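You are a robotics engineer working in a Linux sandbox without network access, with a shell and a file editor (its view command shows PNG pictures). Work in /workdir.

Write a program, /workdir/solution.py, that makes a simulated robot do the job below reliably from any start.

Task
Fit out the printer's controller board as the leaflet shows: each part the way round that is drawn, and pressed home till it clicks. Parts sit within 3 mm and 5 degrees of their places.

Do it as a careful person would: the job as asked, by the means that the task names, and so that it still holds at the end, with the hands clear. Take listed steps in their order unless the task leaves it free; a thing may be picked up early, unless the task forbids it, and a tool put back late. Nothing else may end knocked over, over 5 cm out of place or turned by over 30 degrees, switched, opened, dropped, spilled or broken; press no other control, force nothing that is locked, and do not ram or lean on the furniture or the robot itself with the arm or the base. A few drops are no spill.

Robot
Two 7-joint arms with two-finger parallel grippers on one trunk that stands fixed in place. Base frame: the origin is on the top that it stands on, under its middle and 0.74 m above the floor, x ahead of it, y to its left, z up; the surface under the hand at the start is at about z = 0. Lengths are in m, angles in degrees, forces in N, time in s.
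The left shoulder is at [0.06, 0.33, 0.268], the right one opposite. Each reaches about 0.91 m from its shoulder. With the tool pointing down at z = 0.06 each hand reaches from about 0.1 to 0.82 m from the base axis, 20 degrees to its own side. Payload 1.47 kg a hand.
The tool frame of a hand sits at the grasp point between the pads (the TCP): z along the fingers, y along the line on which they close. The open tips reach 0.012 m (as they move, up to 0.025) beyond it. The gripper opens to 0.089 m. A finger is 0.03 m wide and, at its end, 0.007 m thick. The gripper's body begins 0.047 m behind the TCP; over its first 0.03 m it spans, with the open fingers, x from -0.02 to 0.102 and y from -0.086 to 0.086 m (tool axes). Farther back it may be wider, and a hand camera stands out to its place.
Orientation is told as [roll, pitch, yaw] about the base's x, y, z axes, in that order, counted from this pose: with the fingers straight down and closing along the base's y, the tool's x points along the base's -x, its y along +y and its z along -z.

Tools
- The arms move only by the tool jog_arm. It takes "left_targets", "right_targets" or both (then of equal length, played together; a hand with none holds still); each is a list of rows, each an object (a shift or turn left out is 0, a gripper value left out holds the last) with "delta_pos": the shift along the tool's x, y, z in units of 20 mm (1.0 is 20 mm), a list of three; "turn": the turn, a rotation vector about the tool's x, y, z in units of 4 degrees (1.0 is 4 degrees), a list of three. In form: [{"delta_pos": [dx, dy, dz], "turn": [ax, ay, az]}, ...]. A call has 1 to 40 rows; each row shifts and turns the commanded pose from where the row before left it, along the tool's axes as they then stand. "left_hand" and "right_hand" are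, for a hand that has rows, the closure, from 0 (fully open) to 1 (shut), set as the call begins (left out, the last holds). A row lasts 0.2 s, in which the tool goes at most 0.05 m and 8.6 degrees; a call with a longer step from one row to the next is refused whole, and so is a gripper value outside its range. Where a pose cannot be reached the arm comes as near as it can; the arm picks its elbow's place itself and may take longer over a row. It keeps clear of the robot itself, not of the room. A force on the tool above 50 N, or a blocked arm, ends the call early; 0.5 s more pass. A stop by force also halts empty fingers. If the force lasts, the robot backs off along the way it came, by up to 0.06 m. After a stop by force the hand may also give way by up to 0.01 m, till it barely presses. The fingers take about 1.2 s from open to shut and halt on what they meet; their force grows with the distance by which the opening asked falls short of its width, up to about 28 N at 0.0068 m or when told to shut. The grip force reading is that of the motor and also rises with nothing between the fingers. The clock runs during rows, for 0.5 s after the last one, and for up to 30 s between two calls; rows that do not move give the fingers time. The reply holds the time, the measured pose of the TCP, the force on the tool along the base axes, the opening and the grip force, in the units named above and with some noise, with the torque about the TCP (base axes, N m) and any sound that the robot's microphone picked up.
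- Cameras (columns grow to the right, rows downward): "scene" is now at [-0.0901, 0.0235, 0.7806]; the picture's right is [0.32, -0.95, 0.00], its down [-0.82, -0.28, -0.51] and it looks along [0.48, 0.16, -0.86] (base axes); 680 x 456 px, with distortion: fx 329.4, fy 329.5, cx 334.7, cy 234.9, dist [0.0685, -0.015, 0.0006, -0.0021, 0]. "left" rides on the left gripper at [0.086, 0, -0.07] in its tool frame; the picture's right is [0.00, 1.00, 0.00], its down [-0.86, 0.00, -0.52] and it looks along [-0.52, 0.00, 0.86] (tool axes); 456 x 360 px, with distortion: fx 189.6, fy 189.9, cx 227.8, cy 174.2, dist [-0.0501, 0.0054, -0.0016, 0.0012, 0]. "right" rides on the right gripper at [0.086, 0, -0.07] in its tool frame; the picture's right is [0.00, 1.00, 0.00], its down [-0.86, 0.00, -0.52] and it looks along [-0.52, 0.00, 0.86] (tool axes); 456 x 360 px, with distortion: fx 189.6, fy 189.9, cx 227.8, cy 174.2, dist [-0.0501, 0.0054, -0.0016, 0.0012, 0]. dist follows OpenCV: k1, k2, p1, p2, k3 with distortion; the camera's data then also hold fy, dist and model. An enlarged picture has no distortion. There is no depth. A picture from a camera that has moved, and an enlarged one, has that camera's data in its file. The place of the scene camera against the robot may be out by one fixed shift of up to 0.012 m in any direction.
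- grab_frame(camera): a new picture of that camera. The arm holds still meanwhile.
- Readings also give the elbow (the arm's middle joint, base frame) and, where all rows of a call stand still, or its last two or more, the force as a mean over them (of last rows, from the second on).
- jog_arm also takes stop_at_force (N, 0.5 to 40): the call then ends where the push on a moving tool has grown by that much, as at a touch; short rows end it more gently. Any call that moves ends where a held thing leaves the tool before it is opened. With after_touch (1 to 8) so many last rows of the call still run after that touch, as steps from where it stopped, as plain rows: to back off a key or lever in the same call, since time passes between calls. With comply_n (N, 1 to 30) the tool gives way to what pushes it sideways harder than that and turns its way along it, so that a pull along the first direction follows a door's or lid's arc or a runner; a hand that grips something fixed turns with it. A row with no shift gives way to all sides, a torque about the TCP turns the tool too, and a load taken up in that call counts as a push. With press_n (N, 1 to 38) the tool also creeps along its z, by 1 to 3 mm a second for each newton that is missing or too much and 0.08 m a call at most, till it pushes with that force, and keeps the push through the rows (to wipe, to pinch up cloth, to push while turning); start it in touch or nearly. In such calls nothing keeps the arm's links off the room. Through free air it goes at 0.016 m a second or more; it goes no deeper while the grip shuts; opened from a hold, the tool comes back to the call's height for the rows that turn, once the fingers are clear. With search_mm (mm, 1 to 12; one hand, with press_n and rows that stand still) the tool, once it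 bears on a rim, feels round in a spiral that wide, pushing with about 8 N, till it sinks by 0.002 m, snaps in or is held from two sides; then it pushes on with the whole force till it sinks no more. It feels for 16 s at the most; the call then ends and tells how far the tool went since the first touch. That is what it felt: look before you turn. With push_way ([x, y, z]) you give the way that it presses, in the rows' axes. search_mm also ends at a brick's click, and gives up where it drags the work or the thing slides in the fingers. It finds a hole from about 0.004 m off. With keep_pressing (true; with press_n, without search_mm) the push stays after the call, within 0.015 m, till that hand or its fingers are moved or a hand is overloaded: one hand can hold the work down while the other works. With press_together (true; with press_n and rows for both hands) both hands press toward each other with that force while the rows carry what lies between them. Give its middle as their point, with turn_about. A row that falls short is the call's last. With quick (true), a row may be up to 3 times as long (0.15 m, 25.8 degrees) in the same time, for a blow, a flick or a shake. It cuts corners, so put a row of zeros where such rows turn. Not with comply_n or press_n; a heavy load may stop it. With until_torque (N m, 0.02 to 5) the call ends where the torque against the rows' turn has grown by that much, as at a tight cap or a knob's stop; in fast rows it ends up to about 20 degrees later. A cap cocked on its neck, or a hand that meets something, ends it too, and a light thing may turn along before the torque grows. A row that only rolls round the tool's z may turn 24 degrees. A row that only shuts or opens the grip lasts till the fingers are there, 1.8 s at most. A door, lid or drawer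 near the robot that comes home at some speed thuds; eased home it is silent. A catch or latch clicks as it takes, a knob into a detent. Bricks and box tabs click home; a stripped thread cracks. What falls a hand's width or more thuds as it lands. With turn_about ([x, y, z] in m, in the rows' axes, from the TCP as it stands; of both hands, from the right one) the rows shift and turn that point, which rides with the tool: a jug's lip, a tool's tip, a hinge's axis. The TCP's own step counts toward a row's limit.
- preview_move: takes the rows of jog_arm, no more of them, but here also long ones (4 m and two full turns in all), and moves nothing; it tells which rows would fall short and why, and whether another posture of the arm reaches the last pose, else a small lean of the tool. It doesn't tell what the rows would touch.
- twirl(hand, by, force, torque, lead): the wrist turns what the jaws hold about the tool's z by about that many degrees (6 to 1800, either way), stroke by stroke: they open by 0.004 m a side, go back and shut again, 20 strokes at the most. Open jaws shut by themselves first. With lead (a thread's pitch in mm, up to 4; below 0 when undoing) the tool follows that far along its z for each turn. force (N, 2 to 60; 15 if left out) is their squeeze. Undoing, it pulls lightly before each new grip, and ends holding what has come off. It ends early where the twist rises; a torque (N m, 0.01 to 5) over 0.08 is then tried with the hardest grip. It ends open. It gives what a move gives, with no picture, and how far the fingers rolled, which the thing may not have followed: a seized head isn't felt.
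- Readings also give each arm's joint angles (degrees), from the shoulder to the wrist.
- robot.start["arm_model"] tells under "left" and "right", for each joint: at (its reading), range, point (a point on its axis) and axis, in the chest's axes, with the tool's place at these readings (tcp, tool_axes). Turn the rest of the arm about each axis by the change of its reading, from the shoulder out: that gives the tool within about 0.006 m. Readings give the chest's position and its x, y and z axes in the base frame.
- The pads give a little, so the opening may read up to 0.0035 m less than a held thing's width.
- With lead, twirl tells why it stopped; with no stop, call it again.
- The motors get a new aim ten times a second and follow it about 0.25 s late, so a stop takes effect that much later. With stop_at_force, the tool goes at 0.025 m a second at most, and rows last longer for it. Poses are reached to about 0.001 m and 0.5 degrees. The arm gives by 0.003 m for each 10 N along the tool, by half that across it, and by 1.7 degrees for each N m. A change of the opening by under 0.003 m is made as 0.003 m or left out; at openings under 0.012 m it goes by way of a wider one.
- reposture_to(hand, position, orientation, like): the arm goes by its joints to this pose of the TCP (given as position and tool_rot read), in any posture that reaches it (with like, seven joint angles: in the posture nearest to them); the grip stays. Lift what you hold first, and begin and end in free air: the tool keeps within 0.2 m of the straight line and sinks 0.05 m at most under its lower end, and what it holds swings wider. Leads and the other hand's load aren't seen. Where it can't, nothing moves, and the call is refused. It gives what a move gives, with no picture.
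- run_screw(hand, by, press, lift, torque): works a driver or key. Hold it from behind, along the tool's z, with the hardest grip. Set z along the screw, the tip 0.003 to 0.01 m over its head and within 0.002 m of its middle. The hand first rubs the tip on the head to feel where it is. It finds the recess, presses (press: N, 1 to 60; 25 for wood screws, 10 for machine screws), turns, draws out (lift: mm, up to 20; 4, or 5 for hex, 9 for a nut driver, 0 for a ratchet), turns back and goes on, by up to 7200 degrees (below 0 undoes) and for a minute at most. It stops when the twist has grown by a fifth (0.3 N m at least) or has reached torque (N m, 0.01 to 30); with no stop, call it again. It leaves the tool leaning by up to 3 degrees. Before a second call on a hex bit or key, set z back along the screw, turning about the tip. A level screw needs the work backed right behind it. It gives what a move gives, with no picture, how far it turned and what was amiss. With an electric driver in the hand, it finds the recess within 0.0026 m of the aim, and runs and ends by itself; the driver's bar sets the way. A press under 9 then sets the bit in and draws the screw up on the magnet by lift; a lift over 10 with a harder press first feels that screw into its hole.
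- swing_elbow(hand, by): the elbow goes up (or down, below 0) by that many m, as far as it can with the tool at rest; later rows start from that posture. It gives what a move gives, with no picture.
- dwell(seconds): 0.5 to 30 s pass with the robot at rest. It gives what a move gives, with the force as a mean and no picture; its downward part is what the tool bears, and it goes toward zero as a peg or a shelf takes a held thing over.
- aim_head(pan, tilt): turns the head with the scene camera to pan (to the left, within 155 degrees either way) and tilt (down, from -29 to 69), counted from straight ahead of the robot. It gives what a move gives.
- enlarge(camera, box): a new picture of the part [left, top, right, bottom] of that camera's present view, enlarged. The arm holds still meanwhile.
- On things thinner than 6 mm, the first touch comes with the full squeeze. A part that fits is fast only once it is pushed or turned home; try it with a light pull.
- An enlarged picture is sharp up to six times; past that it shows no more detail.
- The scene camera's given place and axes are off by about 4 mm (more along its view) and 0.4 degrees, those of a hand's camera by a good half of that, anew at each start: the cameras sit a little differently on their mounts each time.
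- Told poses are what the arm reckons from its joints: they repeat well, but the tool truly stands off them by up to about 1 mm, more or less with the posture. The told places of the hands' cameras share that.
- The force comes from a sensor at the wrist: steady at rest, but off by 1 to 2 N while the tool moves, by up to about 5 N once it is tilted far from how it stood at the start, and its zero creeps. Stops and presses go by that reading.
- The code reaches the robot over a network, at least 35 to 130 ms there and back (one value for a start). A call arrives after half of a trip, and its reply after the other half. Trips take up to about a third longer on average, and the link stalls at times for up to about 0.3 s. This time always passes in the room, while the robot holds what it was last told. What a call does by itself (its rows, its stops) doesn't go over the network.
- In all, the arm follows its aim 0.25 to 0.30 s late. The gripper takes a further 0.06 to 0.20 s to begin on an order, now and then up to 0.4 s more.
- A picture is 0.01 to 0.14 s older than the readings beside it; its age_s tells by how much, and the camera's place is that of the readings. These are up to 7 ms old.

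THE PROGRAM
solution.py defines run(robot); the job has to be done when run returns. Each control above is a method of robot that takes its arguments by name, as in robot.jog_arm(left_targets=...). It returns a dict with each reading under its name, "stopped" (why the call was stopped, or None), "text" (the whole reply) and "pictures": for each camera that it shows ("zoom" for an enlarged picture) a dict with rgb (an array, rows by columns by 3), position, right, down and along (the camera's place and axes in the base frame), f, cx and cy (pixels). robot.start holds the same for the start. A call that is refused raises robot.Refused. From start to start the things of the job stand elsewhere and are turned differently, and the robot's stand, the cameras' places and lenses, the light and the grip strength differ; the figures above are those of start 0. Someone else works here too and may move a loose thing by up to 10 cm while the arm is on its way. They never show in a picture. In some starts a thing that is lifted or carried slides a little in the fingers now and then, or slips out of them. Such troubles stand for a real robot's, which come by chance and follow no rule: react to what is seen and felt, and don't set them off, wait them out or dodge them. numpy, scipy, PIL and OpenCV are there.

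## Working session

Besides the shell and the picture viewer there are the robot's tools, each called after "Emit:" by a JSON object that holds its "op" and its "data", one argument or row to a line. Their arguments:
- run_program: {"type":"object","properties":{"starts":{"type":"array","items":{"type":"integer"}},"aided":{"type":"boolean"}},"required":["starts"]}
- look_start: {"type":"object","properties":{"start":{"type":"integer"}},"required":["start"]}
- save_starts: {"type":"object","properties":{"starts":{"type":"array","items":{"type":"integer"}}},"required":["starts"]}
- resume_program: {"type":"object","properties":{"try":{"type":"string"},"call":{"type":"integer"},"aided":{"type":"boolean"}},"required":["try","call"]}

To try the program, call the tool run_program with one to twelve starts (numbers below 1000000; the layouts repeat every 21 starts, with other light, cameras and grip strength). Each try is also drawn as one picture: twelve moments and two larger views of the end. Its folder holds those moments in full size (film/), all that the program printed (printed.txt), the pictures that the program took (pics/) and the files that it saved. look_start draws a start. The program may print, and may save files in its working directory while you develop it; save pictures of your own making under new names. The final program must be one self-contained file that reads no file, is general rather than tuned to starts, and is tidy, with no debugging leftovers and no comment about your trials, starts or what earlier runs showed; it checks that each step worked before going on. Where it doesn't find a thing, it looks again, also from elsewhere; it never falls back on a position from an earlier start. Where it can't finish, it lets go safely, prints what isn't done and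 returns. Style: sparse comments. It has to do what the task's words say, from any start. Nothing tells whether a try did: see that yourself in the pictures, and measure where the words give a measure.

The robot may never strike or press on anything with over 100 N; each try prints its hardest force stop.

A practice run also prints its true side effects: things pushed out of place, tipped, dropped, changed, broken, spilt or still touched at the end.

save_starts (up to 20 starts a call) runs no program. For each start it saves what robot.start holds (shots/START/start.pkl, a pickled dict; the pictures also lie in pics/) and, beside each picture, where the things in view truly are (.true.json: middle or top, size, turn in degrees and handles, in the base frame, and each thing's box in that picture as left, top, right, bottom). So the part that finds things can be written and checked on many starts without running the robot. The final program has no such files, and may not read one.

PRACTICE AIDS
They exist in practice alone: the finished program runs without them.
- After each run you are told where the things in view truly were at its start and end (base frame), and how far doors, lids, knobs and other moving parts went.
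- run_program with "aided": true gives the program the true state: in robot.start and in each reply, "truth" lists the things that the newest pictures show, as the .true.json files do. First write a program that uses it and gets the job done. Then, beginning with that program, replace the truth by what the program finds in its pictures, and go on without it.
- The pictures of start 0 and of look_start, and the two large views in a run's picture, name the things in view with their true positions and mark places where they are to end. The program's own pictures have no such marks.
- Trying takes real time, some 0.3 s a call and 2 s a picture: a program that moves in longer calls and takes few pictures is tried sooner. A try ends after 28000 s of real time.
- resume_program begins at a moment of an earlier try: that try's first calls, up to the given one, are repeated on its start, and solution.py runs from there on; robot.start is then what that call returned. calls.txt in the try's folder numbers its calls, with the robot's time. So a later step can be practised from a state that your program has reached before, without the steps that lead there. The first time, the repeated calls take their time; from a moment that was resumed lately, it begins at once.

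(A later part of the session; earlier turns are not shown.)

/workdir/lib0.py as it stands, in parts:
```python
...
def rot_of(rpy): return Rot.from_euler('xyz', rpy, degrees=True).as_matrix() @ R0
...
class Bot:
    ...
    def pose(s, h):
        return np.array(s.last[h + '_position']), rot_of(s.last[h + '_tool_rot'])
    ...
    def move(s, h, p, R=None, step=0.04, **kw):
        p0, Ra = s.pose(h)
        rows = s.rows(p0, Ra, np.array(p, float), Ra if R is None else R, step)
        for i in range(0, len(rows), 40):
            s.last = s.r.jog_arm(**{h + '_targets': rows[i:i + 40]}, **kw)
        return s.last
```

View /workdir/runs/003_start1/film.png

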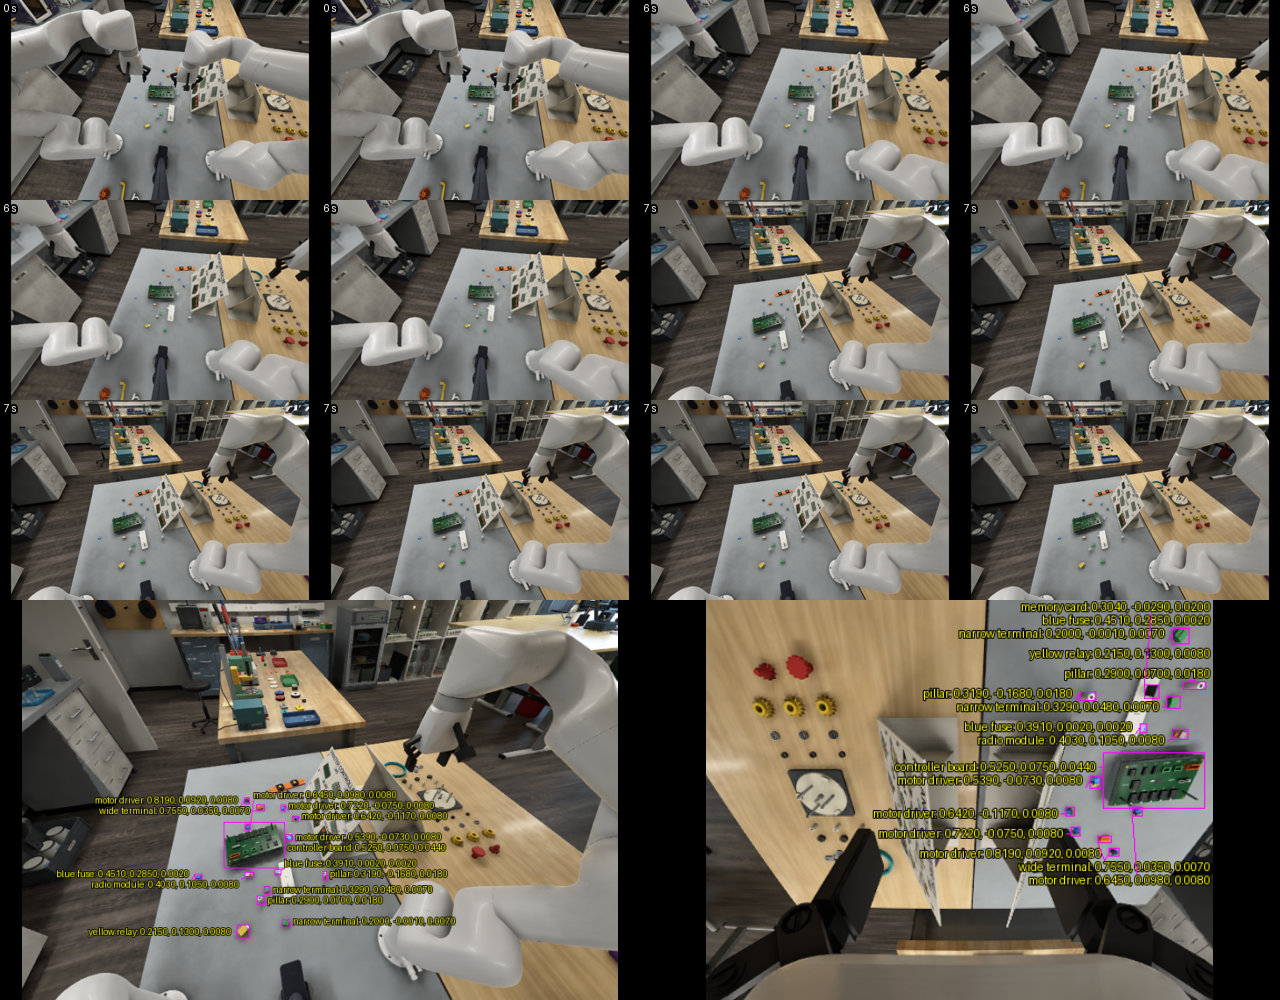

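```bash
cd /workdir; cat lib0.py > solution.py; cat >> solution.py <<'E'
def run(robot):
    b = Bot(robot)
    r = b.move('left', [0.35, 0.55, 0.4])
    r = b.move('right', [0.45, 0.05, 0.35], rot_of([0,0,-45]))
    R = Rot.from_euler('z',-90,degrees=True).as_matrix() @ rot_of([0,-25,0])
    r = b.move('right', [0.58, 0.08, 0.3], R); print(r['text'])
    r = robot.grab_frame(camera='right')
    for y in (20, 120, 220):
        for x in (60, 170, 280):
            r = robot.enlarge(camera='right', box=[x, y, x+130, y+103])
E
```

```text
(no output)
```

Emit:
{"op": "run_program", "data": {
  "starts": [1]
}}

```text
start 1: the program ran to its end; ended at 7 s after 13 calls; force stops 0; side effects: none; picture: runs/004_start1/film.png
truly, at the start (base frame, m): controller board middle [0.525, 0.075, 0.044], turned -84.0 degrees; pillar middle [0.29, 0.07, 0.018], turned -55.0 degrees; pillar middle [0.319, -0.168, 0.018], turned -101.0 degrees; yellow relay middle [0.215, 0.13, 0.008], turned -57.0 degrees; motor driver middle [0.539, -0.073, 0.008], turned -165.0 degrees; motor driver middle [0.819, 0.092, 0.008], turned 101.0 degrees; wide terminal middle [0.755, 0.035, 0.007], turned 94.0 degrees; motor driver middle [0.645, 0.098, 0.008], turned -139.0 degrees; motor driver middle [0.642, -0.117, 0.008], turned -71.0 degrees; blue fuse middle [0.451, 0.285, 0.002], turned -13.0 degrees; blue fuse middle [0.391, 0.002, 0.002], turned -87.0 degrees; radio module middle [0.403, 0.105, 0.008], turned -8.0 degrees; motor driver middle [0.722, -0.075, 0.008], turned -166.0 degrees; narrow terminal middle [0.329, 0.048, 0.007], turned -79.0 degrees; narrow terminal middle [0.2, -0.001, 0.007], turned 149.0 degrees; memory card middle [0.304, -0.029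, 0.02], turned 180.0 degrees
truly, at the end (base frame, m): controller board middle [0.525, 0.075, 0.044], turned -84.0 degrees; pillar middle [0.29, 0.07, 0.018], turned -55.0 degrees; pillar middle [0.319, -0.168, 0.018], turned -101.0 degrees; yellow relay middle [0.215, 0.13, 0.008], turned -57.0 degrees; motor driver middle [0.539, -0.073, 0.008], turned -165.0 degrees; motor driver middle [0.819, 0.092, 0.008], turned 101.0 degrees; wide terminal middle [0.755, 0.035, 0.007], turned 94.0 degrees; motor driver middle [0.645, 0.098, 0.008], turned -139.0 degrees; motor driver middle [0.642, -0.117, 0.008], turned -71.0 degrees; blue fuse middle [0.451, 0.285, 0.002], turned -13.0 degrees; blue fuse middle [0.391, 0.002, 0.002], turned -87.0 degrees; radio module middle [0.403, 0.105, 0.008], turned -8.0 degrees; motor driver middle [0.722, -0.075, 0.008], turned -166.0 degrees; narrow terminal middle [0.329, 0.048, 0.007], turned -79.0 degrees; narrow terminal middle [0.2, -0.001, 0.007], turned 149.0 degrees; memory card middle [0.304, -0.029, 0.02], turned 180.0 degrees
t: 6.7
left_position: [0.3504, 0.5501, 0.4]
left_tool_rot: [0.0, -0.1, -0.1]
left_contact_force: [-0.2, 0.0, -0.5]
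left_torque: [0.0, -0.03, 0.0]
left_width: 0.0888
left_grip_force: 0.1
left_joint angles: [64.5, -61.3, -47.0, 103.9, -46.5, 117.6, -169.0]
left_elbow: [-0.009, 0.5629, 0.44]
right_position: [0.5275, 0.068, 0.3193]
right_tool_rot: [-2.5, -15.0, -71.5]
right_contact_force: [0.3, 0.0, -0.2]
right_torque: [-0.01, 0.04, 0.0]
right_width: 0.0888
right_grip_force: 0.1
right_joint angles: [46.8, 52.5, -4.3, 22.5, -9.8, 113.5, -67.4]
right_elbow: [0.2441, -0.14, 0.405]
right hand out of reach, approached as far as the arm can: row 5 (row 5: the arm is stretched; short by 0.016 m and 5.0 degrees)
right joints allow a turn about the tool's z of: [250.0, -110.0]
chest position: [-0.0, 0.0, 0.2679]
chest axes: [[1.0, 0.0, 0.0], [0.0, 1.0, 0.0], [0.0, 0.0, 1.0]]
head pan, tilt: [8.8, 56.7]
```

```bash
cd /workdir; ls runs/004_start1/pics; python3 -c "
import cv2,numpy as np,glob
fs=sorted(glob.glob('runs/004_start1/pics/*zoom.png'))
ims=[cv2.imread(f) for f in fs]
m=np.vstack([np.hstack(ims[i:i+3]) for i in (0,3,6)])
cv2.imwrite('/tmp/a.png',m[::-1,::-1])
"
```

```text
000_left.json
000_left.png
000_right.json
000_right.png
000_scene.json
000_scene.png
005_right.json
005_right.png
006_zoom.json
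006_zoom.png
007_zoom.json
007_zoom.png
008_zoom.json
008_zoom.png
009_zoom.json
009_zoom.png
010_zoom.json
010_zoom.png
011_zoom.json
011_zoom.png
012_zoom.json
012_zoom.png
013_zoom.json
013_zoom.png
014_zoom.json
014_zoom.png
```

View /tmp/a.png

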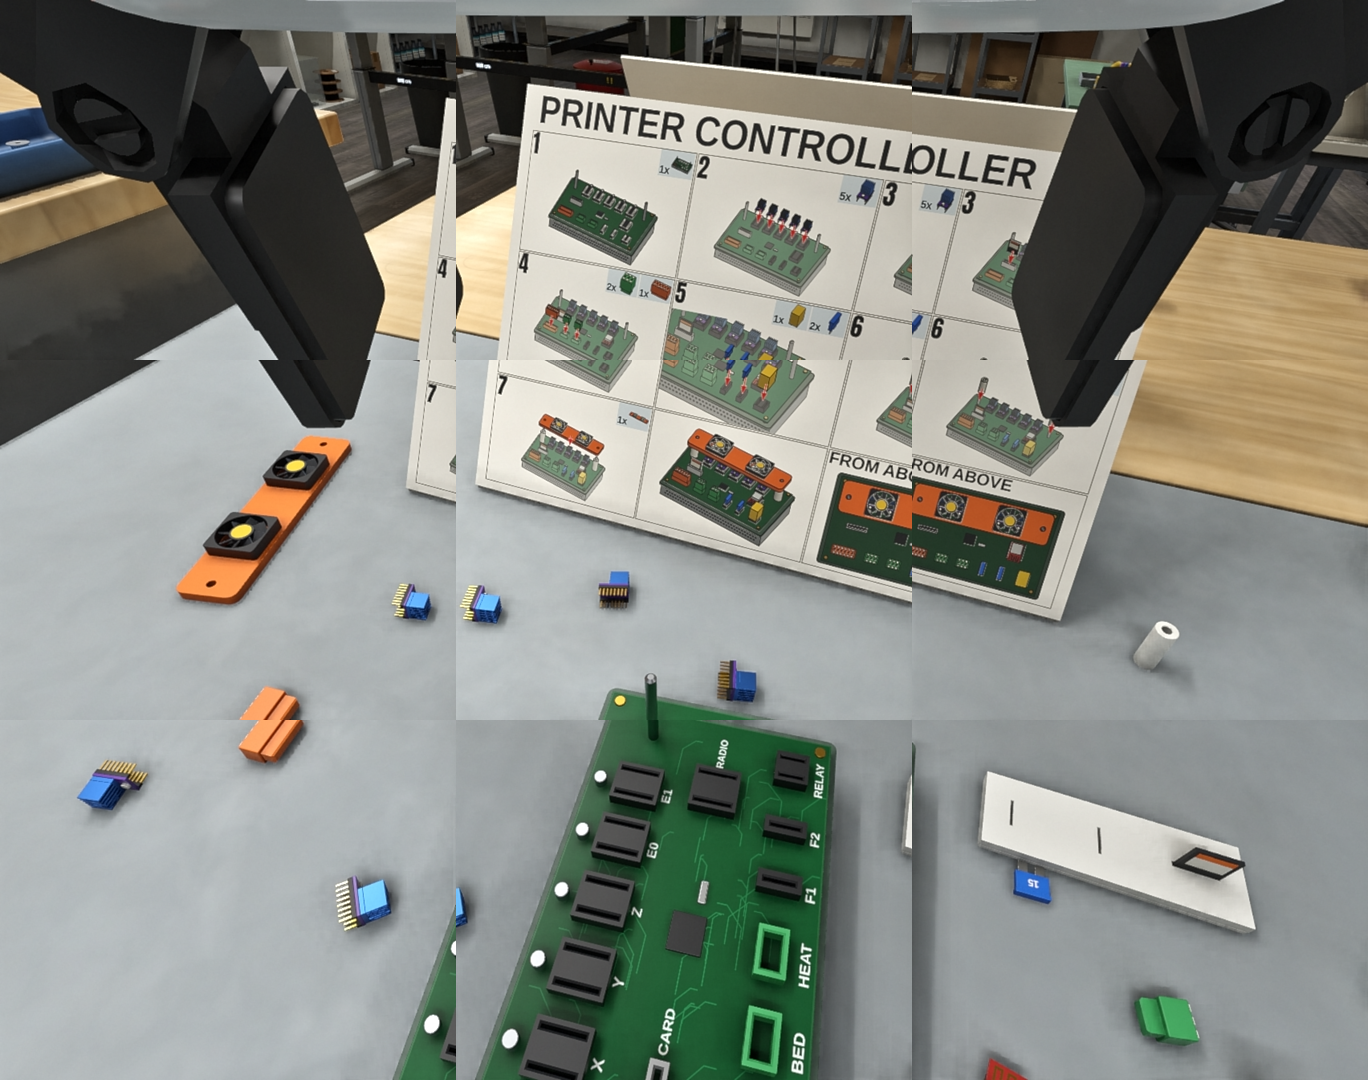

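```bash
cd /workdir; cat lib0.py > solution.py; cat >> solution.py <<'E'
def run(robot):
    b = Bot(robot)
    r = b.move('left', [0.35, 0.55, 0.4])
    r = b.move('right', [0.45, 0.05, 0.35], rot_of([0,0,-45]))
    R = Rot.from_euler('z',-85,degrees=True).as_matrix() @ rot_of([0,-25,0])
    r = b.move('right', [0.53, -0.06, 0.33], R); print(r['text'])
    r = robot.jog_arm(right_targets=[{}], right_hand=0)
    r = robot.grab_frame(camera='right')
    for y in range(30, 260, 56):
        for x in range(70, 390, 70):
            r = robot.enlarge(camera='right', box=[x, y, x+76, y+60])
E
```

```text
(no output)
```

Emit:
{"op": "run_program", "data": {
  "starts": [1],
  "aided": true
}}

```text
start 1: the program ran to its end; ended at 10 s after 30 calls; force stops 0; side effects: none; picture: runs/005_start1/film.png
truly, at the start (base frame, m): controller board middle [0.525, 0.075, 0.044], turned -84.0 degrees; pillar middle [0.29, 0.07, 0.018], turned -55.0 degrees; pillar middle [0.319, -0.168, 0.018], turned -101.0 degrees; yellow relay middle [0.215, 0.13, 0.008], turned -57.0 degrees; motor driver middle [0.539, -0.073, 0.008], turned -165.0 degrees; motor driver middle [0.819, 0.092, 0.008], turned 101.0 degrees; wide terminal middle [0.755, 0.035, 0.007], turned 94.0 degrees; motor driver middle [0.645, 0.098, 0.008], turned -139.0 degrees; motor driver middle [0.642, -0.117, 0.008], turned -71.0 degrees; blue fuse middle [0.451, 0.285, 0.002], turned -13.0 degrees; blue fuse middle [0.391, 0.002, 0.002], turned -87.0 degrees; radio module middle [0.403, 0.105, 0.008], turned -8.0 degrees; motor driver middle [0.722, -0.075, 0.008], turned -166.0 degrees; narrow terminal middle [0.329, 0.048, 0.007], turned -79.0 degrees; narrow terminal middle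 [0.2, -0.001, 0.007], turned 149.0 degrees; memory card middle [0.304, -0.029, 0.02], turned 180.0 degrees
truly, at the end (base frame, m): controller board middle [0.525, 0.075, 0.044], turned -84.0 degrees; pillar middle [0.29, 0.07, 0.018], turned -55.0 degrees; pillar middle [0.319, -0.168, 0.018], turned -101.0 degrees; yellow relay middle [0.215, 0.13, 0.008], turned -57.0 degrees; motor driver middle [0.539, -0.073, 0.008], turned -165.0 degrees; motor driver middle [0.819, 0.092, 0.008], turned 101.0 degrees; wide terminal middle [0.755, 0.035, 0.007], turned 94.0 degrees; motor driver middle [0.645, 0.098, 0.008], turned -139.0 degrees; motor driver middle [0.642, -0.117, 0.008], turned -71.0 degrees; blue fuse middle [0.451, 0.285, 0.002], turned -13.0 degrees; blue fuse middle [0.391, 0.002, 0.002], turned -87.0 degrees; radio module middle [0.403, 0.105, 0.008], turned -8.0 degrees; motor driver middle [0.722, -0.075, 0.008], turned -166.0 degrees; narrow terminal middle [0.329, 0.048, 0.007], turned -79.0 degrees; narrow terminal middle [0.2, -0.001, 0.007], turned 149.0 degrees; memory card middle [0.304, -0.029, 0.02], turned 180.0 degrees
t: 7.1
left_position: [0.3505, 0.5497, 0.4007]
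left_tool_rot: [0.0, -0.1, -0.1]
left_contact_force: [0.1, 0.1, -0.4]
left_torque: [-0.01, 0.01, -0.01]
left_width: 0.0888
left_grip_force: 0.1
left_joint angles: [64.5, -61.2, -47.0, 103.8, -46.4, 117.6, -169.0]
left_elbow: [-0.008, 0.5629, 0.44]
right_position: [0.5305, -0.0595, 0.33]
right_tool_rot: [0.0, -24.9, -84.8]
right_contact_force: [0.4, 0.1, 0.0]
right_torque: [-0.04, 0.07, -0.02]
right_width: 0.0888
right_grip_force: 0.1
right_joint angles: [43.4, 25.7, -5.7, 67.0, -18.6, 100.8, -58.6]
right_elbow: [0.1901, -0.214, 0.509]
right joints allow a turn about the tool's z of: [270.0, -120.0]
chest position: [-0.0, 0.0, 0.2679]
chest axes: [[1.0, 0.0, 0.0], [0.0, 1.0, 0.0], [0.0, 0.0, 1.0]]
head pan, tilt: [8.8, 56.7]
```

```bash
cd /workdir; cat > mosaic.py <<'E'
import cv2,numpy as np,glob,json,sys
def load(f):
    j=json.load(open(f[:-4]+'.json')); j['im']=cv2.imread(f); return j
def mosaic(fs,F=1130):
    ps=[load(f) for f in fs]
    bs=[((-p['cx'])/p['f']*F,(-p['cy'])/p['f']*F,(p['im'].shape[1]-p['cx'])/p['f']*F,(p['im'].shape[0]-p['cy'])/p['f']*F) for p in ps]
    bs=np.array(bs); x0,y0=bs[:,:2].min(0); x1,y1=bs[:,2:].max(0)
    out=np.zeros((int(y1-y0),int(x1-x0),3),np.uint8)
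    for p in ps:
        s=F/p['f']; M=np.array([[s,0,-p['cx']*s-x0],[0,s,-p['cy']*s-y0]])
        w=cv2.warpAffine(p['im'],M,out.shape[1::-1],flags=cv2.INTER_CUBIC); m=cv2.warpAffine(np.ones(p['im'].shape[:2],np.float32),M,out.shape[1::-1])>0.999
        out[m]=w[m]
    q=dict(ps[0]); q.update(f=F,cx=-x0,cy=-y0,im=out); return q
E
python3 -c "
from mosaic import *
q=mosaic(sorted(glob.glob('runs/005_start1/pics/*zoom.png')))
print(q['im'].shape)
cv2.imwrite('/tmp/a.png',q['im'][::-1,::-1])
"
```

```text
(1827, 2287, 3)
```

View /tmp/a.png

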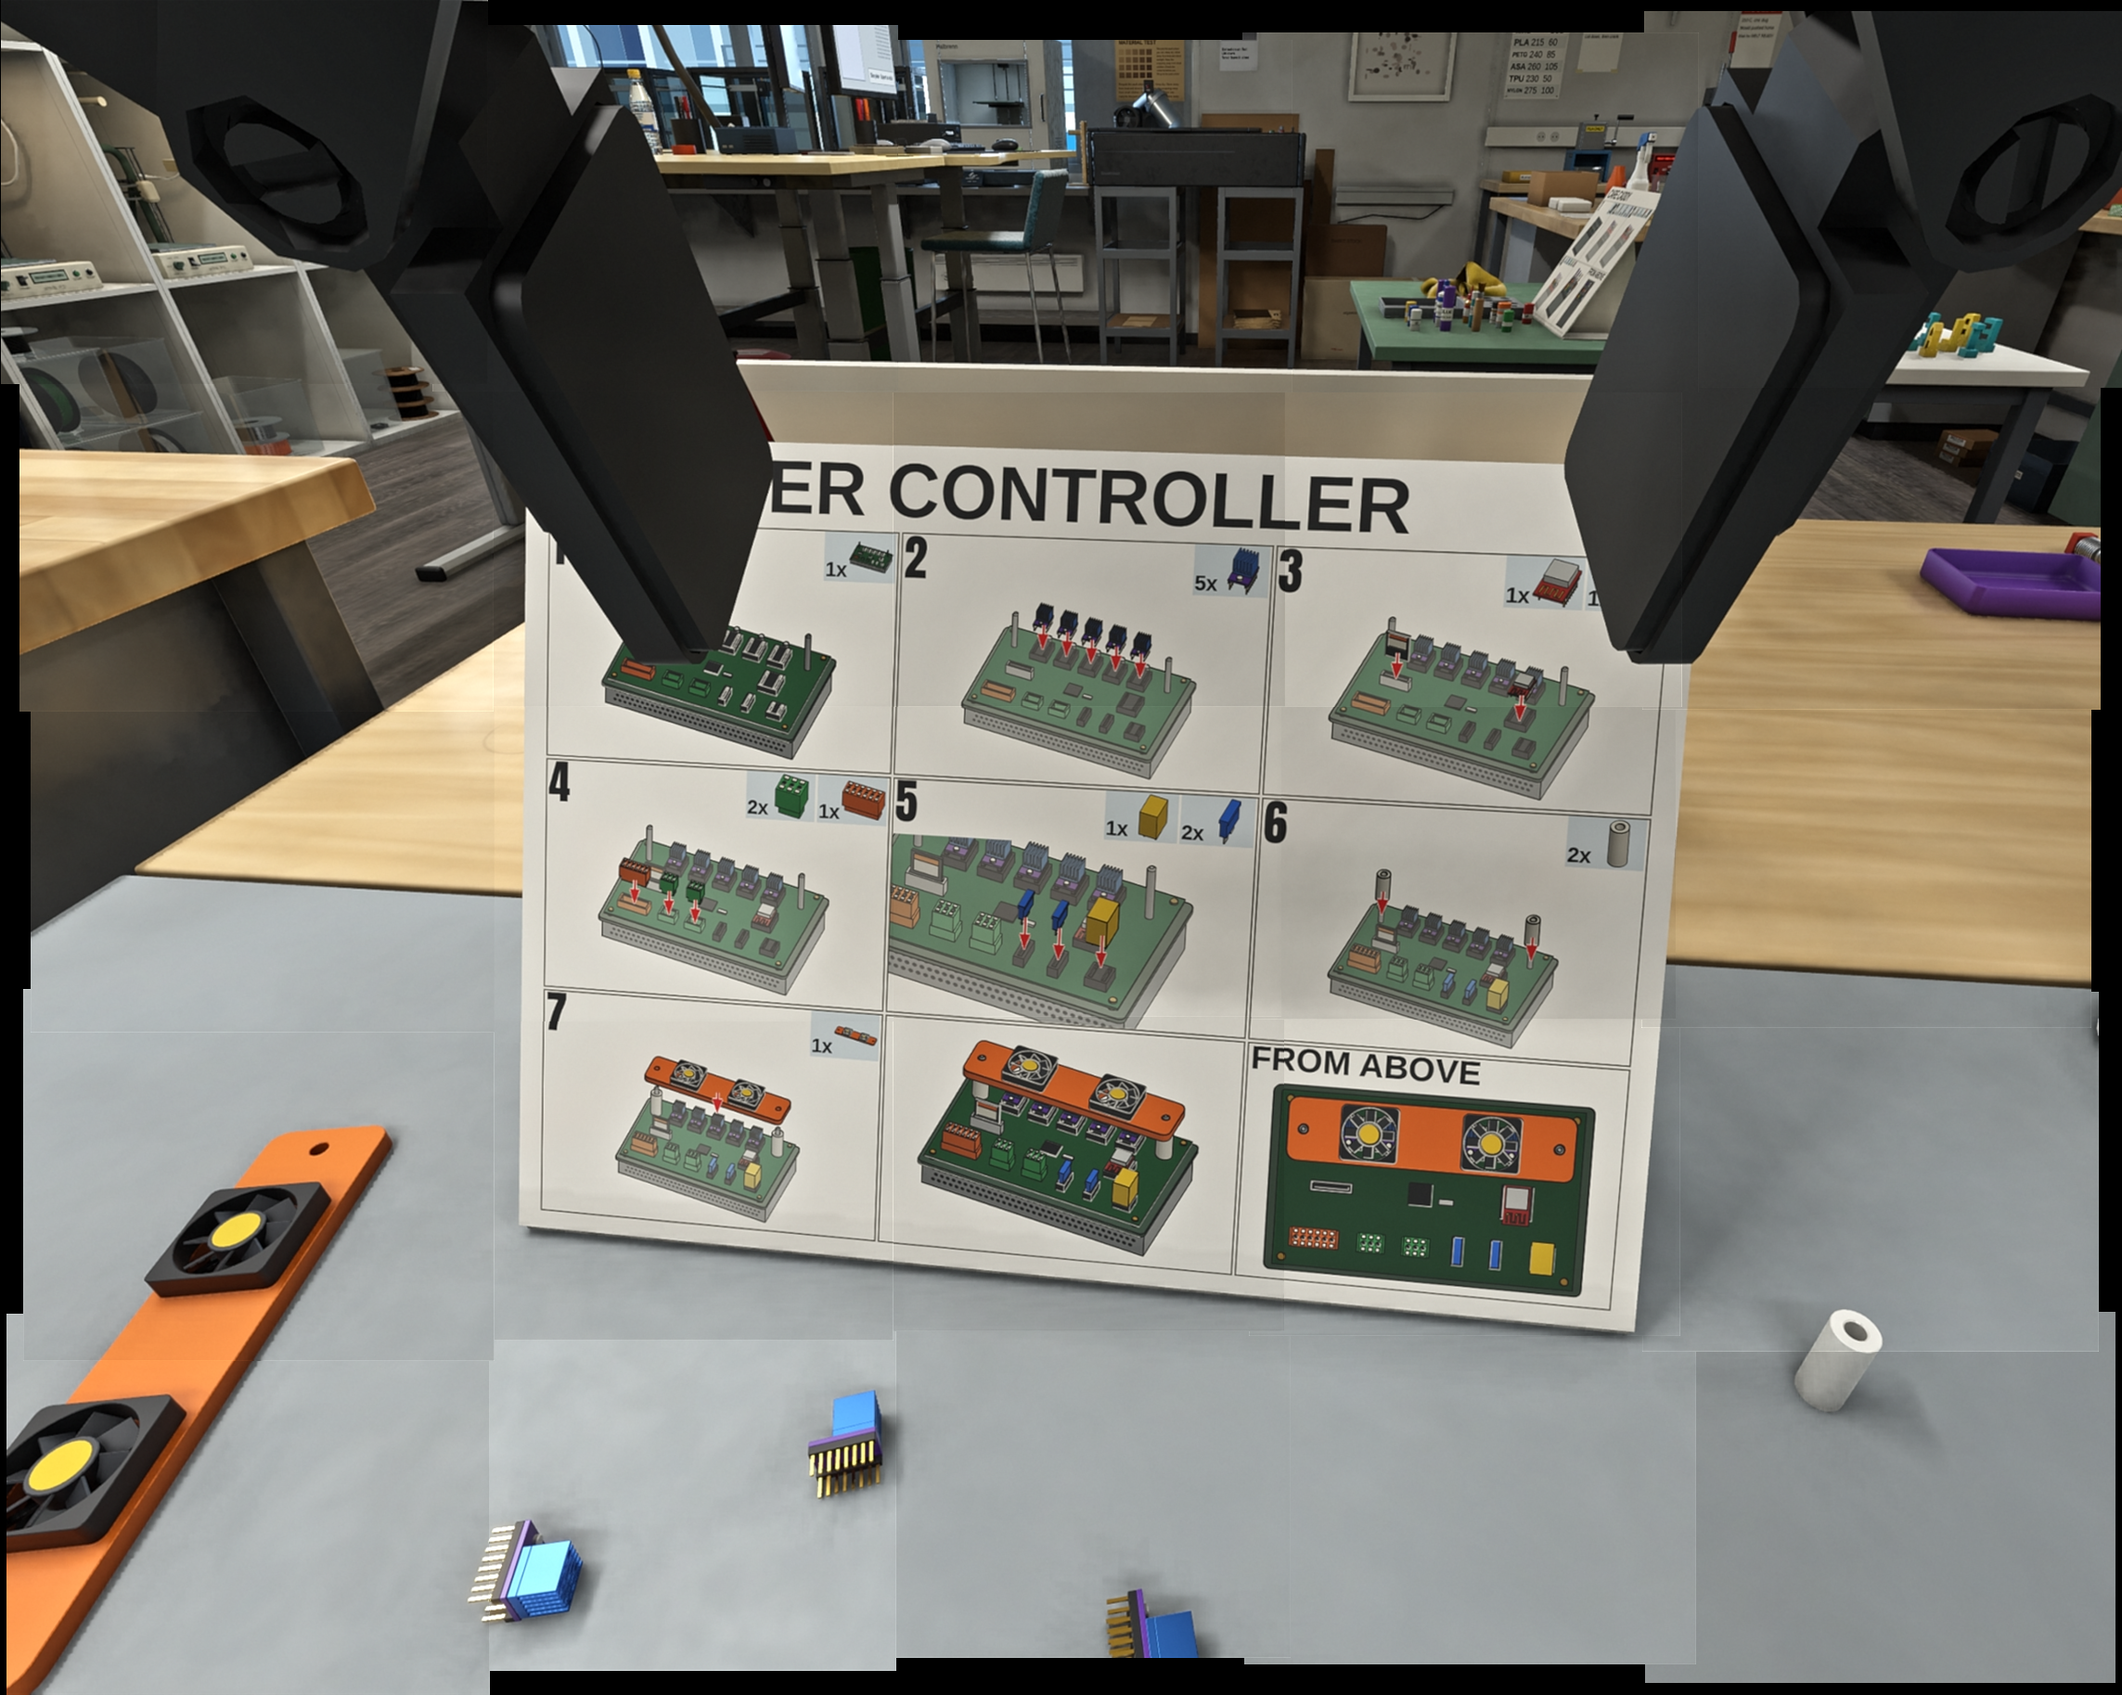

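```bash
cd /workdir; python3 -c "
from mosaic import *
q=mosaic(sorted(glob.glob('runs/005_start1/pics/*zoom.png')))
H,W=q['im'].shape[:2]; s=2287/2156
def ray(u,v):
    u=W-1-u*s; v=H-1-v*s
    return np.array(q['along'])+np.array(q['right'])*(u-q['cx'])/q['f']+np.array(q['down'])*(v-q['cy'])/q['f']
def hit(u,v,z=0):
    d=ray(u,v); p=np.array(q['position']); return p+d*(z-p[2])/d[2]
a=hit(527,1245); b=hit(1661,1353); print(a,b,np.linalg.norm(a-b))
e=(b-a)/np.linalg.norm(b-a); p=np.array(q['position'])
d=ray(1718,675); c=p+d*((b-p)@e)/(d@e); print(c, c-b)
d=ray(535,520); c=p+d*((a-p)@e)/(d@e); print(c, c-a)
print(hit(325,1168,0.004))
"
python3 - <<'E'
import json
for s in range(20):
    seen={}
    for c in ['scene','left','right']:
        d=json.load(open(f'/workdir/shots/{s}/pics/000_{c}.true.json'))
        for t in d['things']:
            seen[(t['name'],tuple(t['centre']))]=t
    from collections import Counter
    print(s,len(seen),dict(Counter((t['name'].split()[-1][:4]+t['name'][0],t['tilt']) for t in seen.values())))
E
```

```text
[ 0.80486219 -0.18611079  0.        ] [ 0.3788179  -0.18071991  0.        ] 0.4260784018513705
[ 0.37730289 -0.30045162  0.20559982] [-0.001515   -0.11973171  0.20559982]
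[ 0.80310251 -0.32517975  0.23867615] [-0.00175969 -0.13906896  0.23867615]
[ 0.90693714 -0.21070611  0.004     ]
0 16 {('boarc', 0): 1, ('pillp', 0): 2, ('relay', 90): 1, ('drivm', 93): 5, ('termw', 90): 1, ('fuseb', 86): 2, ('modur', 0): 1, ('termn', 90): 2, ('cardm', 3): 1}
1 16 {('boarc', 0): 1, ('pillp', 0): 2, ('relay', 90): 1, ('drivm', 93): 5, ('termw', 90): 1, ('fuseb', 86): 2, ('modur', 0): 1, ('termn', 90): 2, ('cardm', 3): 1}
2 16 {('boarc', 0): 1, ('pillp', 0): 2, ('relay', 90): 1, ('drivm', 93): 5, ('termw', 90): 1, ('fuseb', 86): 2, ('modur', 0): 1, ('termn', 90): 2, ('cardm', 3): 1}
3 16 {('boarc', 0): 1, ('pillp', 0): 2, ('relay', 90): 1, ('drivm', 93): 5, ('termw', 90): 1, ('fuseb', 86): 2, ('modur', 0): 1, ('termn', 90): 2, ('cardm', 3): 1}
4 16 {('boarc', 0): 1, ('pillp', 0): 2, ('relay', 90): 1, ('drivm', 93): 5, ('termw', 90): 1, ('fuseb', 86): 2, ('modur', 0): 1, ('termn', 90): 2, ('cardm', 3): 1}
5 16 {('boarc', 0): 1, ('pillp', 0): 2, ('relay', 90): 1, ('drivm', 93): 5, ('termw', 90): 1, ('fuseb', 86): 2, ('modur', 0): 1, ('termn', 90): 2, ('cardm', 3): 1}
6 16 {('boarc', 0): 1, ('pillp', 0): 2, ('relay', 90): 1, ('drivm', 93): 5, ('termw', 90): 1, ('fuseb', 86): 2, ('modur', 0): 1, ('termn', 90): 2, ('cardm', 3): 1}
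7 16 {('boarc', 0): 1, ('pillp', 0): 2, ('relay', 90): 1, ('drivm', 93): 5, ('termw', 90): 1, ('fuseb', 86): 2, ('modur', 0): 1, ('termn', 90): 2, ('cardm', 3): 1}
8 16 {('boarc', 0): 1, ('pillp', 0): 2, ('relay', 90): 1, ('drivm', 93): 5, ('termw', 90): 1, ('fuseb', 86): 2, ('modur', 0): 1, ('termn', 90): 2, ('cardm', 3): 1}
9 16 {('boarc', 0): 1, ('pillp', 0): 2, ('relay', 90): 1, ('drivm', 93): 5, ('termw', 90): 1, ('fuseb', 86): 2, ('modur', 0): 1, ('termn', 90): 2, ('cardm', 3): 1}
10 16 {('boarc', 0): 1, ('pillp', 0): 2, ('relay', 90): 1, ('drivm', 93): 5, ('termw', 90): 1, ('fuseb', 86): 2, ('modur', 0): 1, ('termn', 90): 2, ('cardm', 3): 1}
11 16 {('boarc', 0): 1, ('pillp', 0): 2, ('relay', 90): 1, ('drivm', 93): 5, ('termw', 90): 1, ('fuseb', 86): 2, ('modur', 0): 1, ('termn', 90): 2, ('cardm', 3): 1}
12 16 {('boarc', 0): 1, ('pillp', 0): 2, ('relay', 90): 1, ('drivm', 93): 5, ('termw', 90): 1, ('fuseb', 86): 2, ('modur', 0): 1, ('termn', 90): 2, ('cardm', 3): 1}
13 16 {('boarc', 0): 1, ('pillp', 0): 2, ('relay', 90): 1, ('drivm', 93): 5, ('termw', 90): 1, ('fuseb', 86): 2, ('modur', 0): 1, ('termn', 90): 2, ('cardm', 3): 1}
14 16 {('boarc', 0): 1, ('pillp', 0): 2, ('relay', 90): 1, ('drivm', 93): 5, ('termw', 90): 1, ('fuseb', 86): 2, ('modur', 0): 1, ('termn', 90): 2, ('cardm', 3): 1}
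15 16 {('boarc', 0): 1, ('pillp', 0): 2, ('relay', 90): 1, ('drivm', 93): 5, ('termw', 90): 1, ('fuseb', 86): 2, ('modur', 0): 1, ('termn', 90): 2, ('cardm', 3): 1}
16 16 {('boarc', 0): 1, ('pillp', 0): 2, ('relay', 90): 1, ('drivm', 93): 5, ('termw', 90): 1, ('fuseb', 86): 2, ('modur', 0): 1, ('termn', 90): 2, ('cardm', 3): 1}
17 16 {('boarc', 0): 1, ('pillp', 0): 2, ('relay', 90): 1, ('drivm', 93): 5, ('termw', 90): 1, ('fuseb', 86): 2, ('modur', 0): 1, ('termn', 90): 2, ('cardm', 3): 1}
18 16 {('boarc', 0): 1, ('pillp', 0): 2, ('relay', 90): 1, ('drivm', 93): 5, ('termw', 90): 1, ('fuseb', 86): 2, ('modur', 0): 1, ('termn', 90): 2, ('cardm', 3): 1}
19 16 {('boarc', 0): 1, ('pillp', 0): 2, ('relay', 90): 1, ('drivm', 93): 5, ('termw', 90): 1, ('fuseb', 86): 2, ('modur', 0): 1, ('termn', 90): 2, ('cardm', 3): 1}
```

```bash
cd /workdir; cat >> lib0.py <<'E'
    def zoom_at(s, h, P, half=38):
        p, R = s.pose(h)
        c = R.T @ (np.array(P) - p) - [0.086, 0, -0.07]
        z = c @ [-0.519, 0, 0.855]; x = c[1] / z; y = c @ [-0.855, 0, -0.519] / z
        k = 1 - 0.05 * (x * x + y * y) + 0.0054 * (x * x + y * y) ** 2
        u = 227.8 + 189.6 * x * k; v = 174.2 + 189.6 * y * k
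        hv = half * 360 / 456
        u = np.clip(u, half, 456 - half); v = np.clip(v, hv, 360 - hv)
        return s.r.enlarge(camera=h, box=[int(u - half), int(v - hv), int(u + half), int(v + hv)])['pictures']['zoom']
def Rz(a): return Rot.from_euler('z', a, degrees=True).as_matrix()
def tcp_for_cam(c, R): return np.array(c) - R @ [0.086, 0, -0.07]
E
cat lib0.py > solution.py; cat >> solution.py <<'E'
def run(robot):
    b = Bot(robot)
    r = b.move('left', [0.35, 0.55, 0.4])
    r = b.move('right', [0.45, 0.05, 0.35], rot_of([0,0,-45]))
    R = Rz(-90) @ rot_of([0,-20,0])
    n = np.array([0, 0.866, 0.5]); up = np.array([0, -0.5, 0.866])
    def L(u, v): return np.array([0.805 - u, -0.183, 0]) + up * v
    for u, v in [(0.213, 0.22), (0.345, 0.22), (0.213, 0.135), (0.213, 0.052), (0.345, 0.052)]:
        P = L(u, v)
        r = b.move('right', tcp_for_cam(P + np.array([0, 0.76, 0.65]) * 0.17, R), R); print(r['right_position'], r['stopped'])
        for du in (-0.028, 0.028):
            for dv in (-0.02, 0.025):
                b.zoom_at('right', L(u + du, v + dv))
E
```

```text
(no output)
```

Emit:
{"op": "run_program", "data": {
  "starts": [1],
  "aided": true
}}

```text
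start 1: the program ran to its end; ended at 18 s after 27 calls; force stops 0; side effects: none; picture: runs/006_start1/film.png
truly, at the start (base frame, m): controller board middle [0.525, 0.075, 0.044], turned -84.0 degrees; pillar middle [0.29, 0.07, 0.018], turned -55.0 degrees; pillar middle [0.319, -0.168, 0.018], turned -101.0 degrees; yellow relay middle [0.215, 0.13, 0.008], turned -57.0 degrees; motor driver middle [0.539, -0.073, 0.008], turned -165.0 degrees; motor driver middle [0.819, 0.092, 0.008], turned 101.0 degrees; wide terminal middle [0.755, 0.035, 0.007], turned 94.0 degrees; motor driver middle [0.645, 0.098, 0.008], turned -139.0 degrees; motor driver middle [0.642, -0.117, 0.008], turned -71.0 degrees; blue fuse middle [0.451, 0.285, 0.002], turned -13.0 degrees; blue fuse middle [0.391, 0.002, 0.002], turned -87.0 degrees; radio module middle [0.403, 0.105, 0.008], turned -8.0 degrees; motor driver middle [0.722, -0.075, 0.008], turned -166.0 degrees; narrow terminal middle [0.329, 0.048, 0.007], turned -79.0 degrees; narrow terminal middle [0.2, -0.001, 0.007], turned 149.0 degrees; memory card middle [0.304, -0.029, 0.02], turned 180.0 degrees
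truly, at the end (base frame, m): controller board middle [0.525, 0.075, 0.044], turned -84.0 degrees; pillar middle [0.29, 0.07, 0.018], turned -55.0 degrees; pillar middle [0.319, -0.168, 0.018], turned -101.0 degrees; yellow relay middle [0.215, 0.13, 0.008], turned -57.0 degrees; motor driver middle [0.539, -0.073, 0.008], turned -165.0 degrees; motor driver middle [0.819, 0.092, 0.008], turned 101.0 degrees; wide terminal middle [0.755, 0.035, 0.007], turned 94.0 degrees; motor driver middle [0.645, 0.098, 0.008], turned -139.0 degrees; motor driver middle [0.642, -0.117, 0.008], turned -71.0 degrees; blue fuse middle [0.451, 0.285, 0.002], turned -13.0 degrees; blue fuse middle [0.391, 0.002, 0.002], turned -87.0 degrees; radio module middle [0.403, 0.105, 0.008], turned -8.0 degrees; motor driver middle [0.722, -0.075, 0.008], turned -166.0 degrees; narrow terminal middle [0.329, 0.048, 0.007], turned -79.0 degrees; narrow terminal middle [0.2, -0.001, 0.007], turned 149.0 degrees; memory card middle [0.304, -0.029, 0.02], turned 180.0 degrees
[0.5905, -0.2687, 0.265] None
[0.4616, -0.2684, 0.265] None
[0.5913, -0.2265, 0.1915] None
[0.5911, -0.1834, 0.1195] None
[0.461, -0.1852, 0.1191] None
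```

```bash
cd /workdir; python3 -c "
from mosaic import *
fs=sorted(glob.glob('runs/006_start1/pics/*zoom.png'))
ms=[mosaic(fs[i:i+4])['im'][::-1,::-1] for i in range(0,20,4)]
print([m.shape for m in ms])
h=min(m.shape[0] for m in ms); w=min(m.shape[1] for m in ms)
ms=[m[:h,:w] for m in ms]
cv2.imwrite('/tmp/a.png',np.hstack(ms[:2]))
cv2.imwrite('/tmp/b.png',np.hstack(ms[2:4]))
cv2.imwrite('/tmp/c.png',ms[4])
"
```

```text
[(662, 844, 3), (663, 844, 3), (662, 844, 3), (657, 837, 3), (662, 844, 3)]
```

View /tmp/a.png

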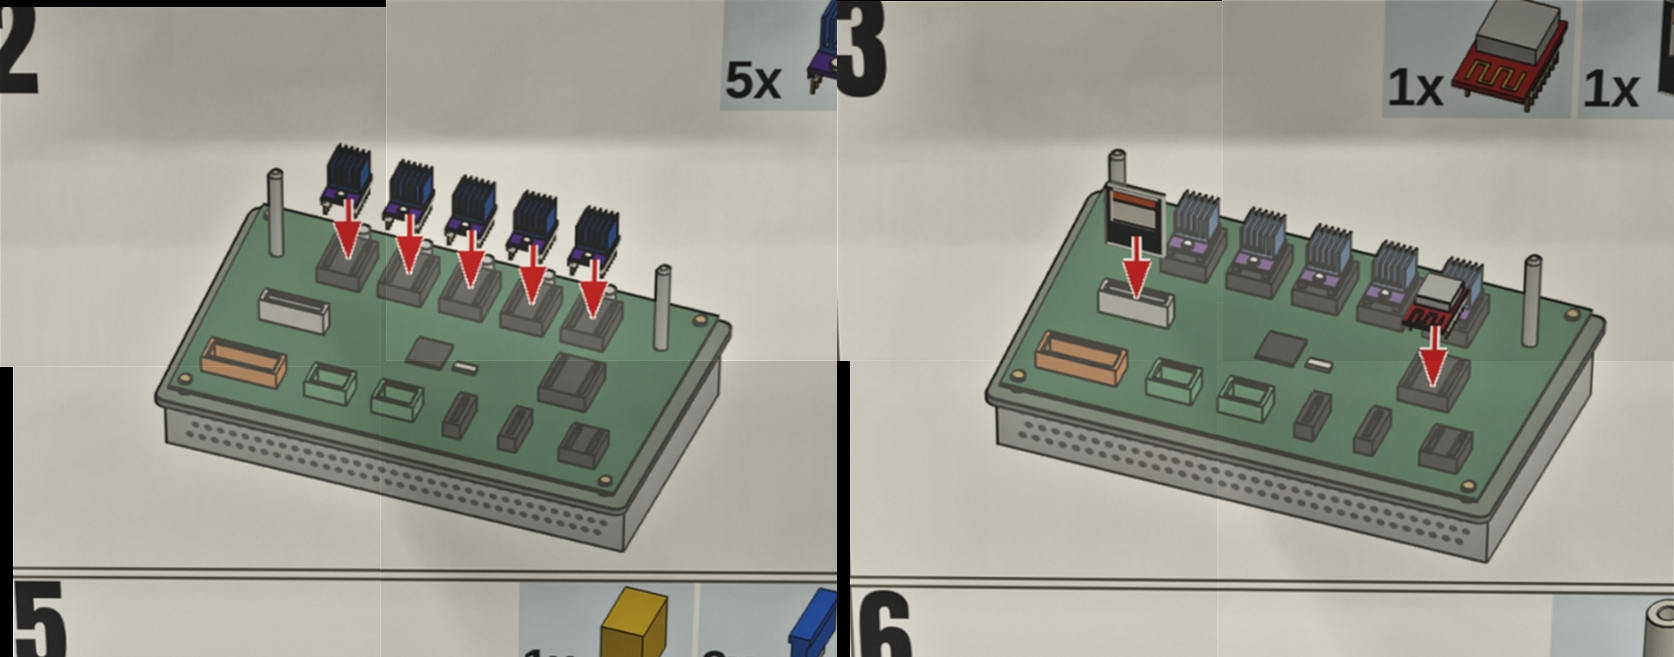

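View /tmp/b.png

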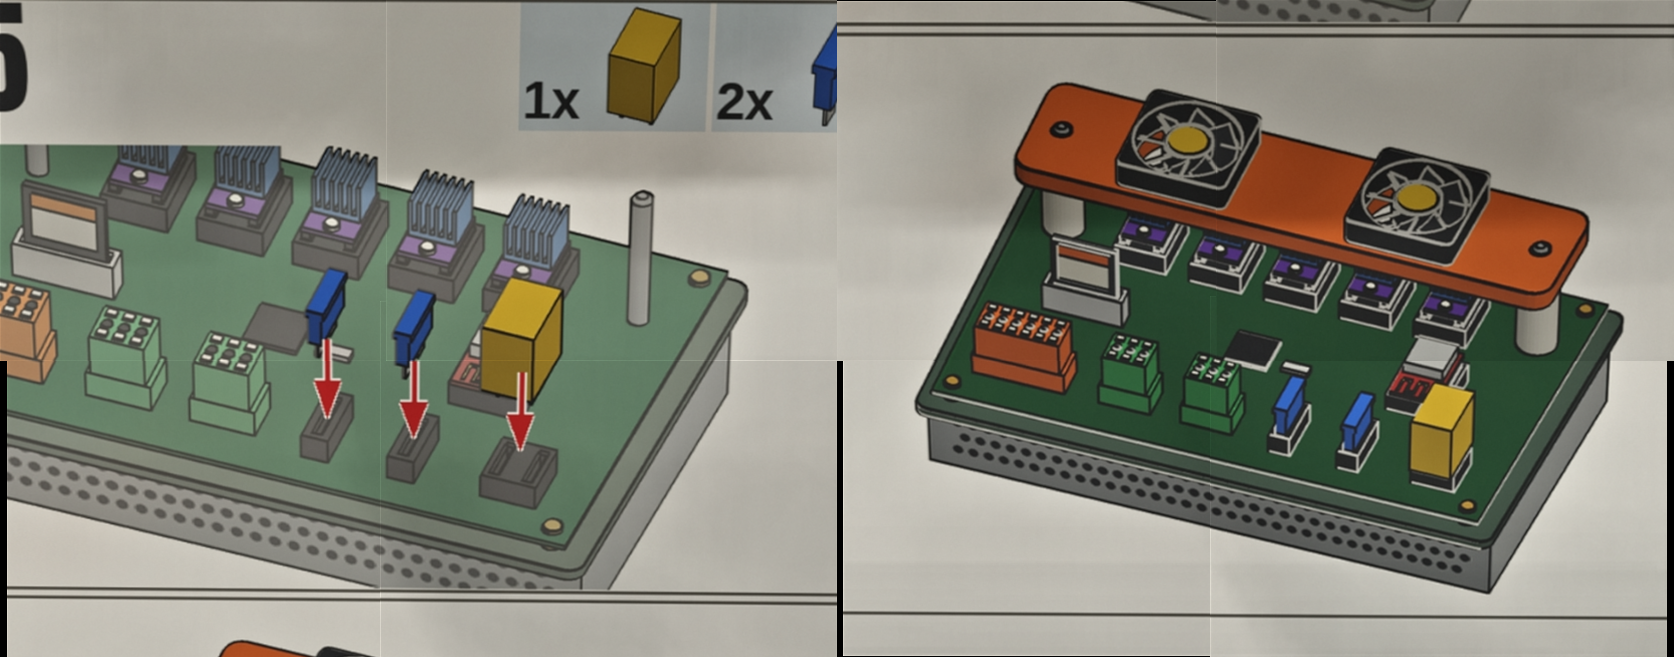

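View /tmp/c.png

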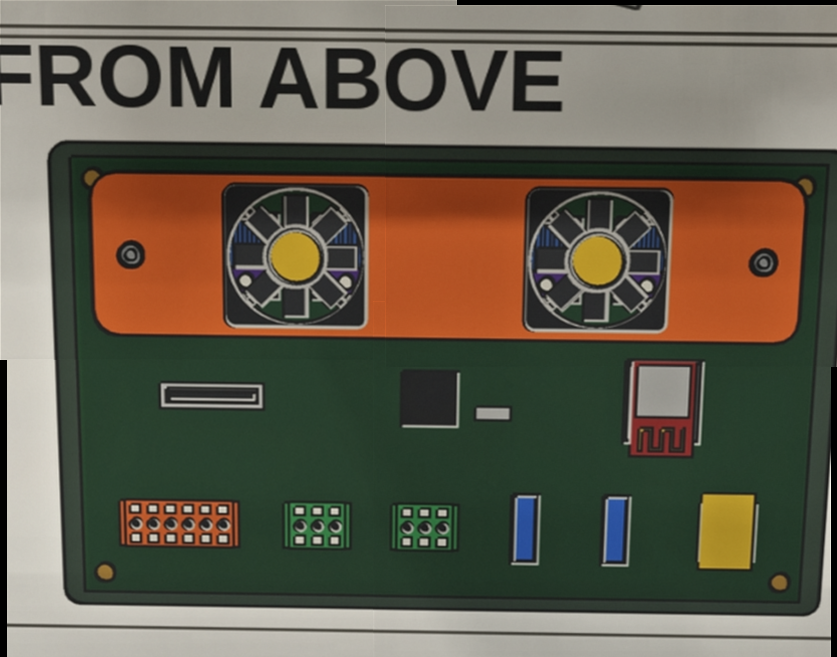

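```bash
cd /workdir; cat lib0.py > solution.py; cat >> solution.py <<'E'
def run(robot):
    b = Bot(robot)
    T = {}
    r = b.move('left', [0.35, 0.55, 0.4])
    out = []
    # board from straight above
    R = Rz(0) @ rot_of([0,25,0])
    r = b.move('right', [0.45, 0.05, 0.3])
    B = np.array([0.525, 0.075, 0.035])
    for R, c in [(Rz(0) @ rot_of([0,25,0]), B + [-0.02, 0, 0.2]), (Rz(0) @ rot_of([0,-10,0]), B + [-0.17, 0, 0.17]), (Rz(-80) @ rot_of([0,-5,0]), B + [-0.03, 0.12, 0.19])]:
        r = b.move('right', tcp_for_cam(c, R), R); print(r['right_position'], r['stopped'])
        for dy in (-0.085, -0.03, 0.03, 0.085):
            for dx in (-0.045, 0, 0.045):
                out.append(b.zoom_at('right', B + Rz(6) @ [dx, dy, 0]))
    r = b.move('right', [0.45, 0.05, 0.2], rot_of([0,0,-40]))
    for P in [[0.539, -0.073, 0.008], [0.391, 0.002, 0.002], [0.403, 0.105, 0.008], [0.329, 0.048, 0.007], [0.304, -0.029, 0.02], [0.215, 0.13, 0.008], [0.29, 0.07, 0.018]]:
        P = np.array(P)
        for yaw, pit in [(0, 20), (0, -10), (-80, -10)]:
            R = Rz(yaw) @ rot_of([0, pit, 0])
            al = R @ [-0.519, 0, 0.855]
            p = tcp_for_cam(P - al * 0.19, R)
            p[2] = max(p[2], 0.11)
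            if P[0] > 0.5 and yaw: continue
            r = b.move('right', p, R); print(r['right_position'], r['stopped'])
            out.append(b.zoom_at('right', P))
    pickle.dump(out, open('zooms.pkl', 'wb'))
E
```

```text
(no output)
```

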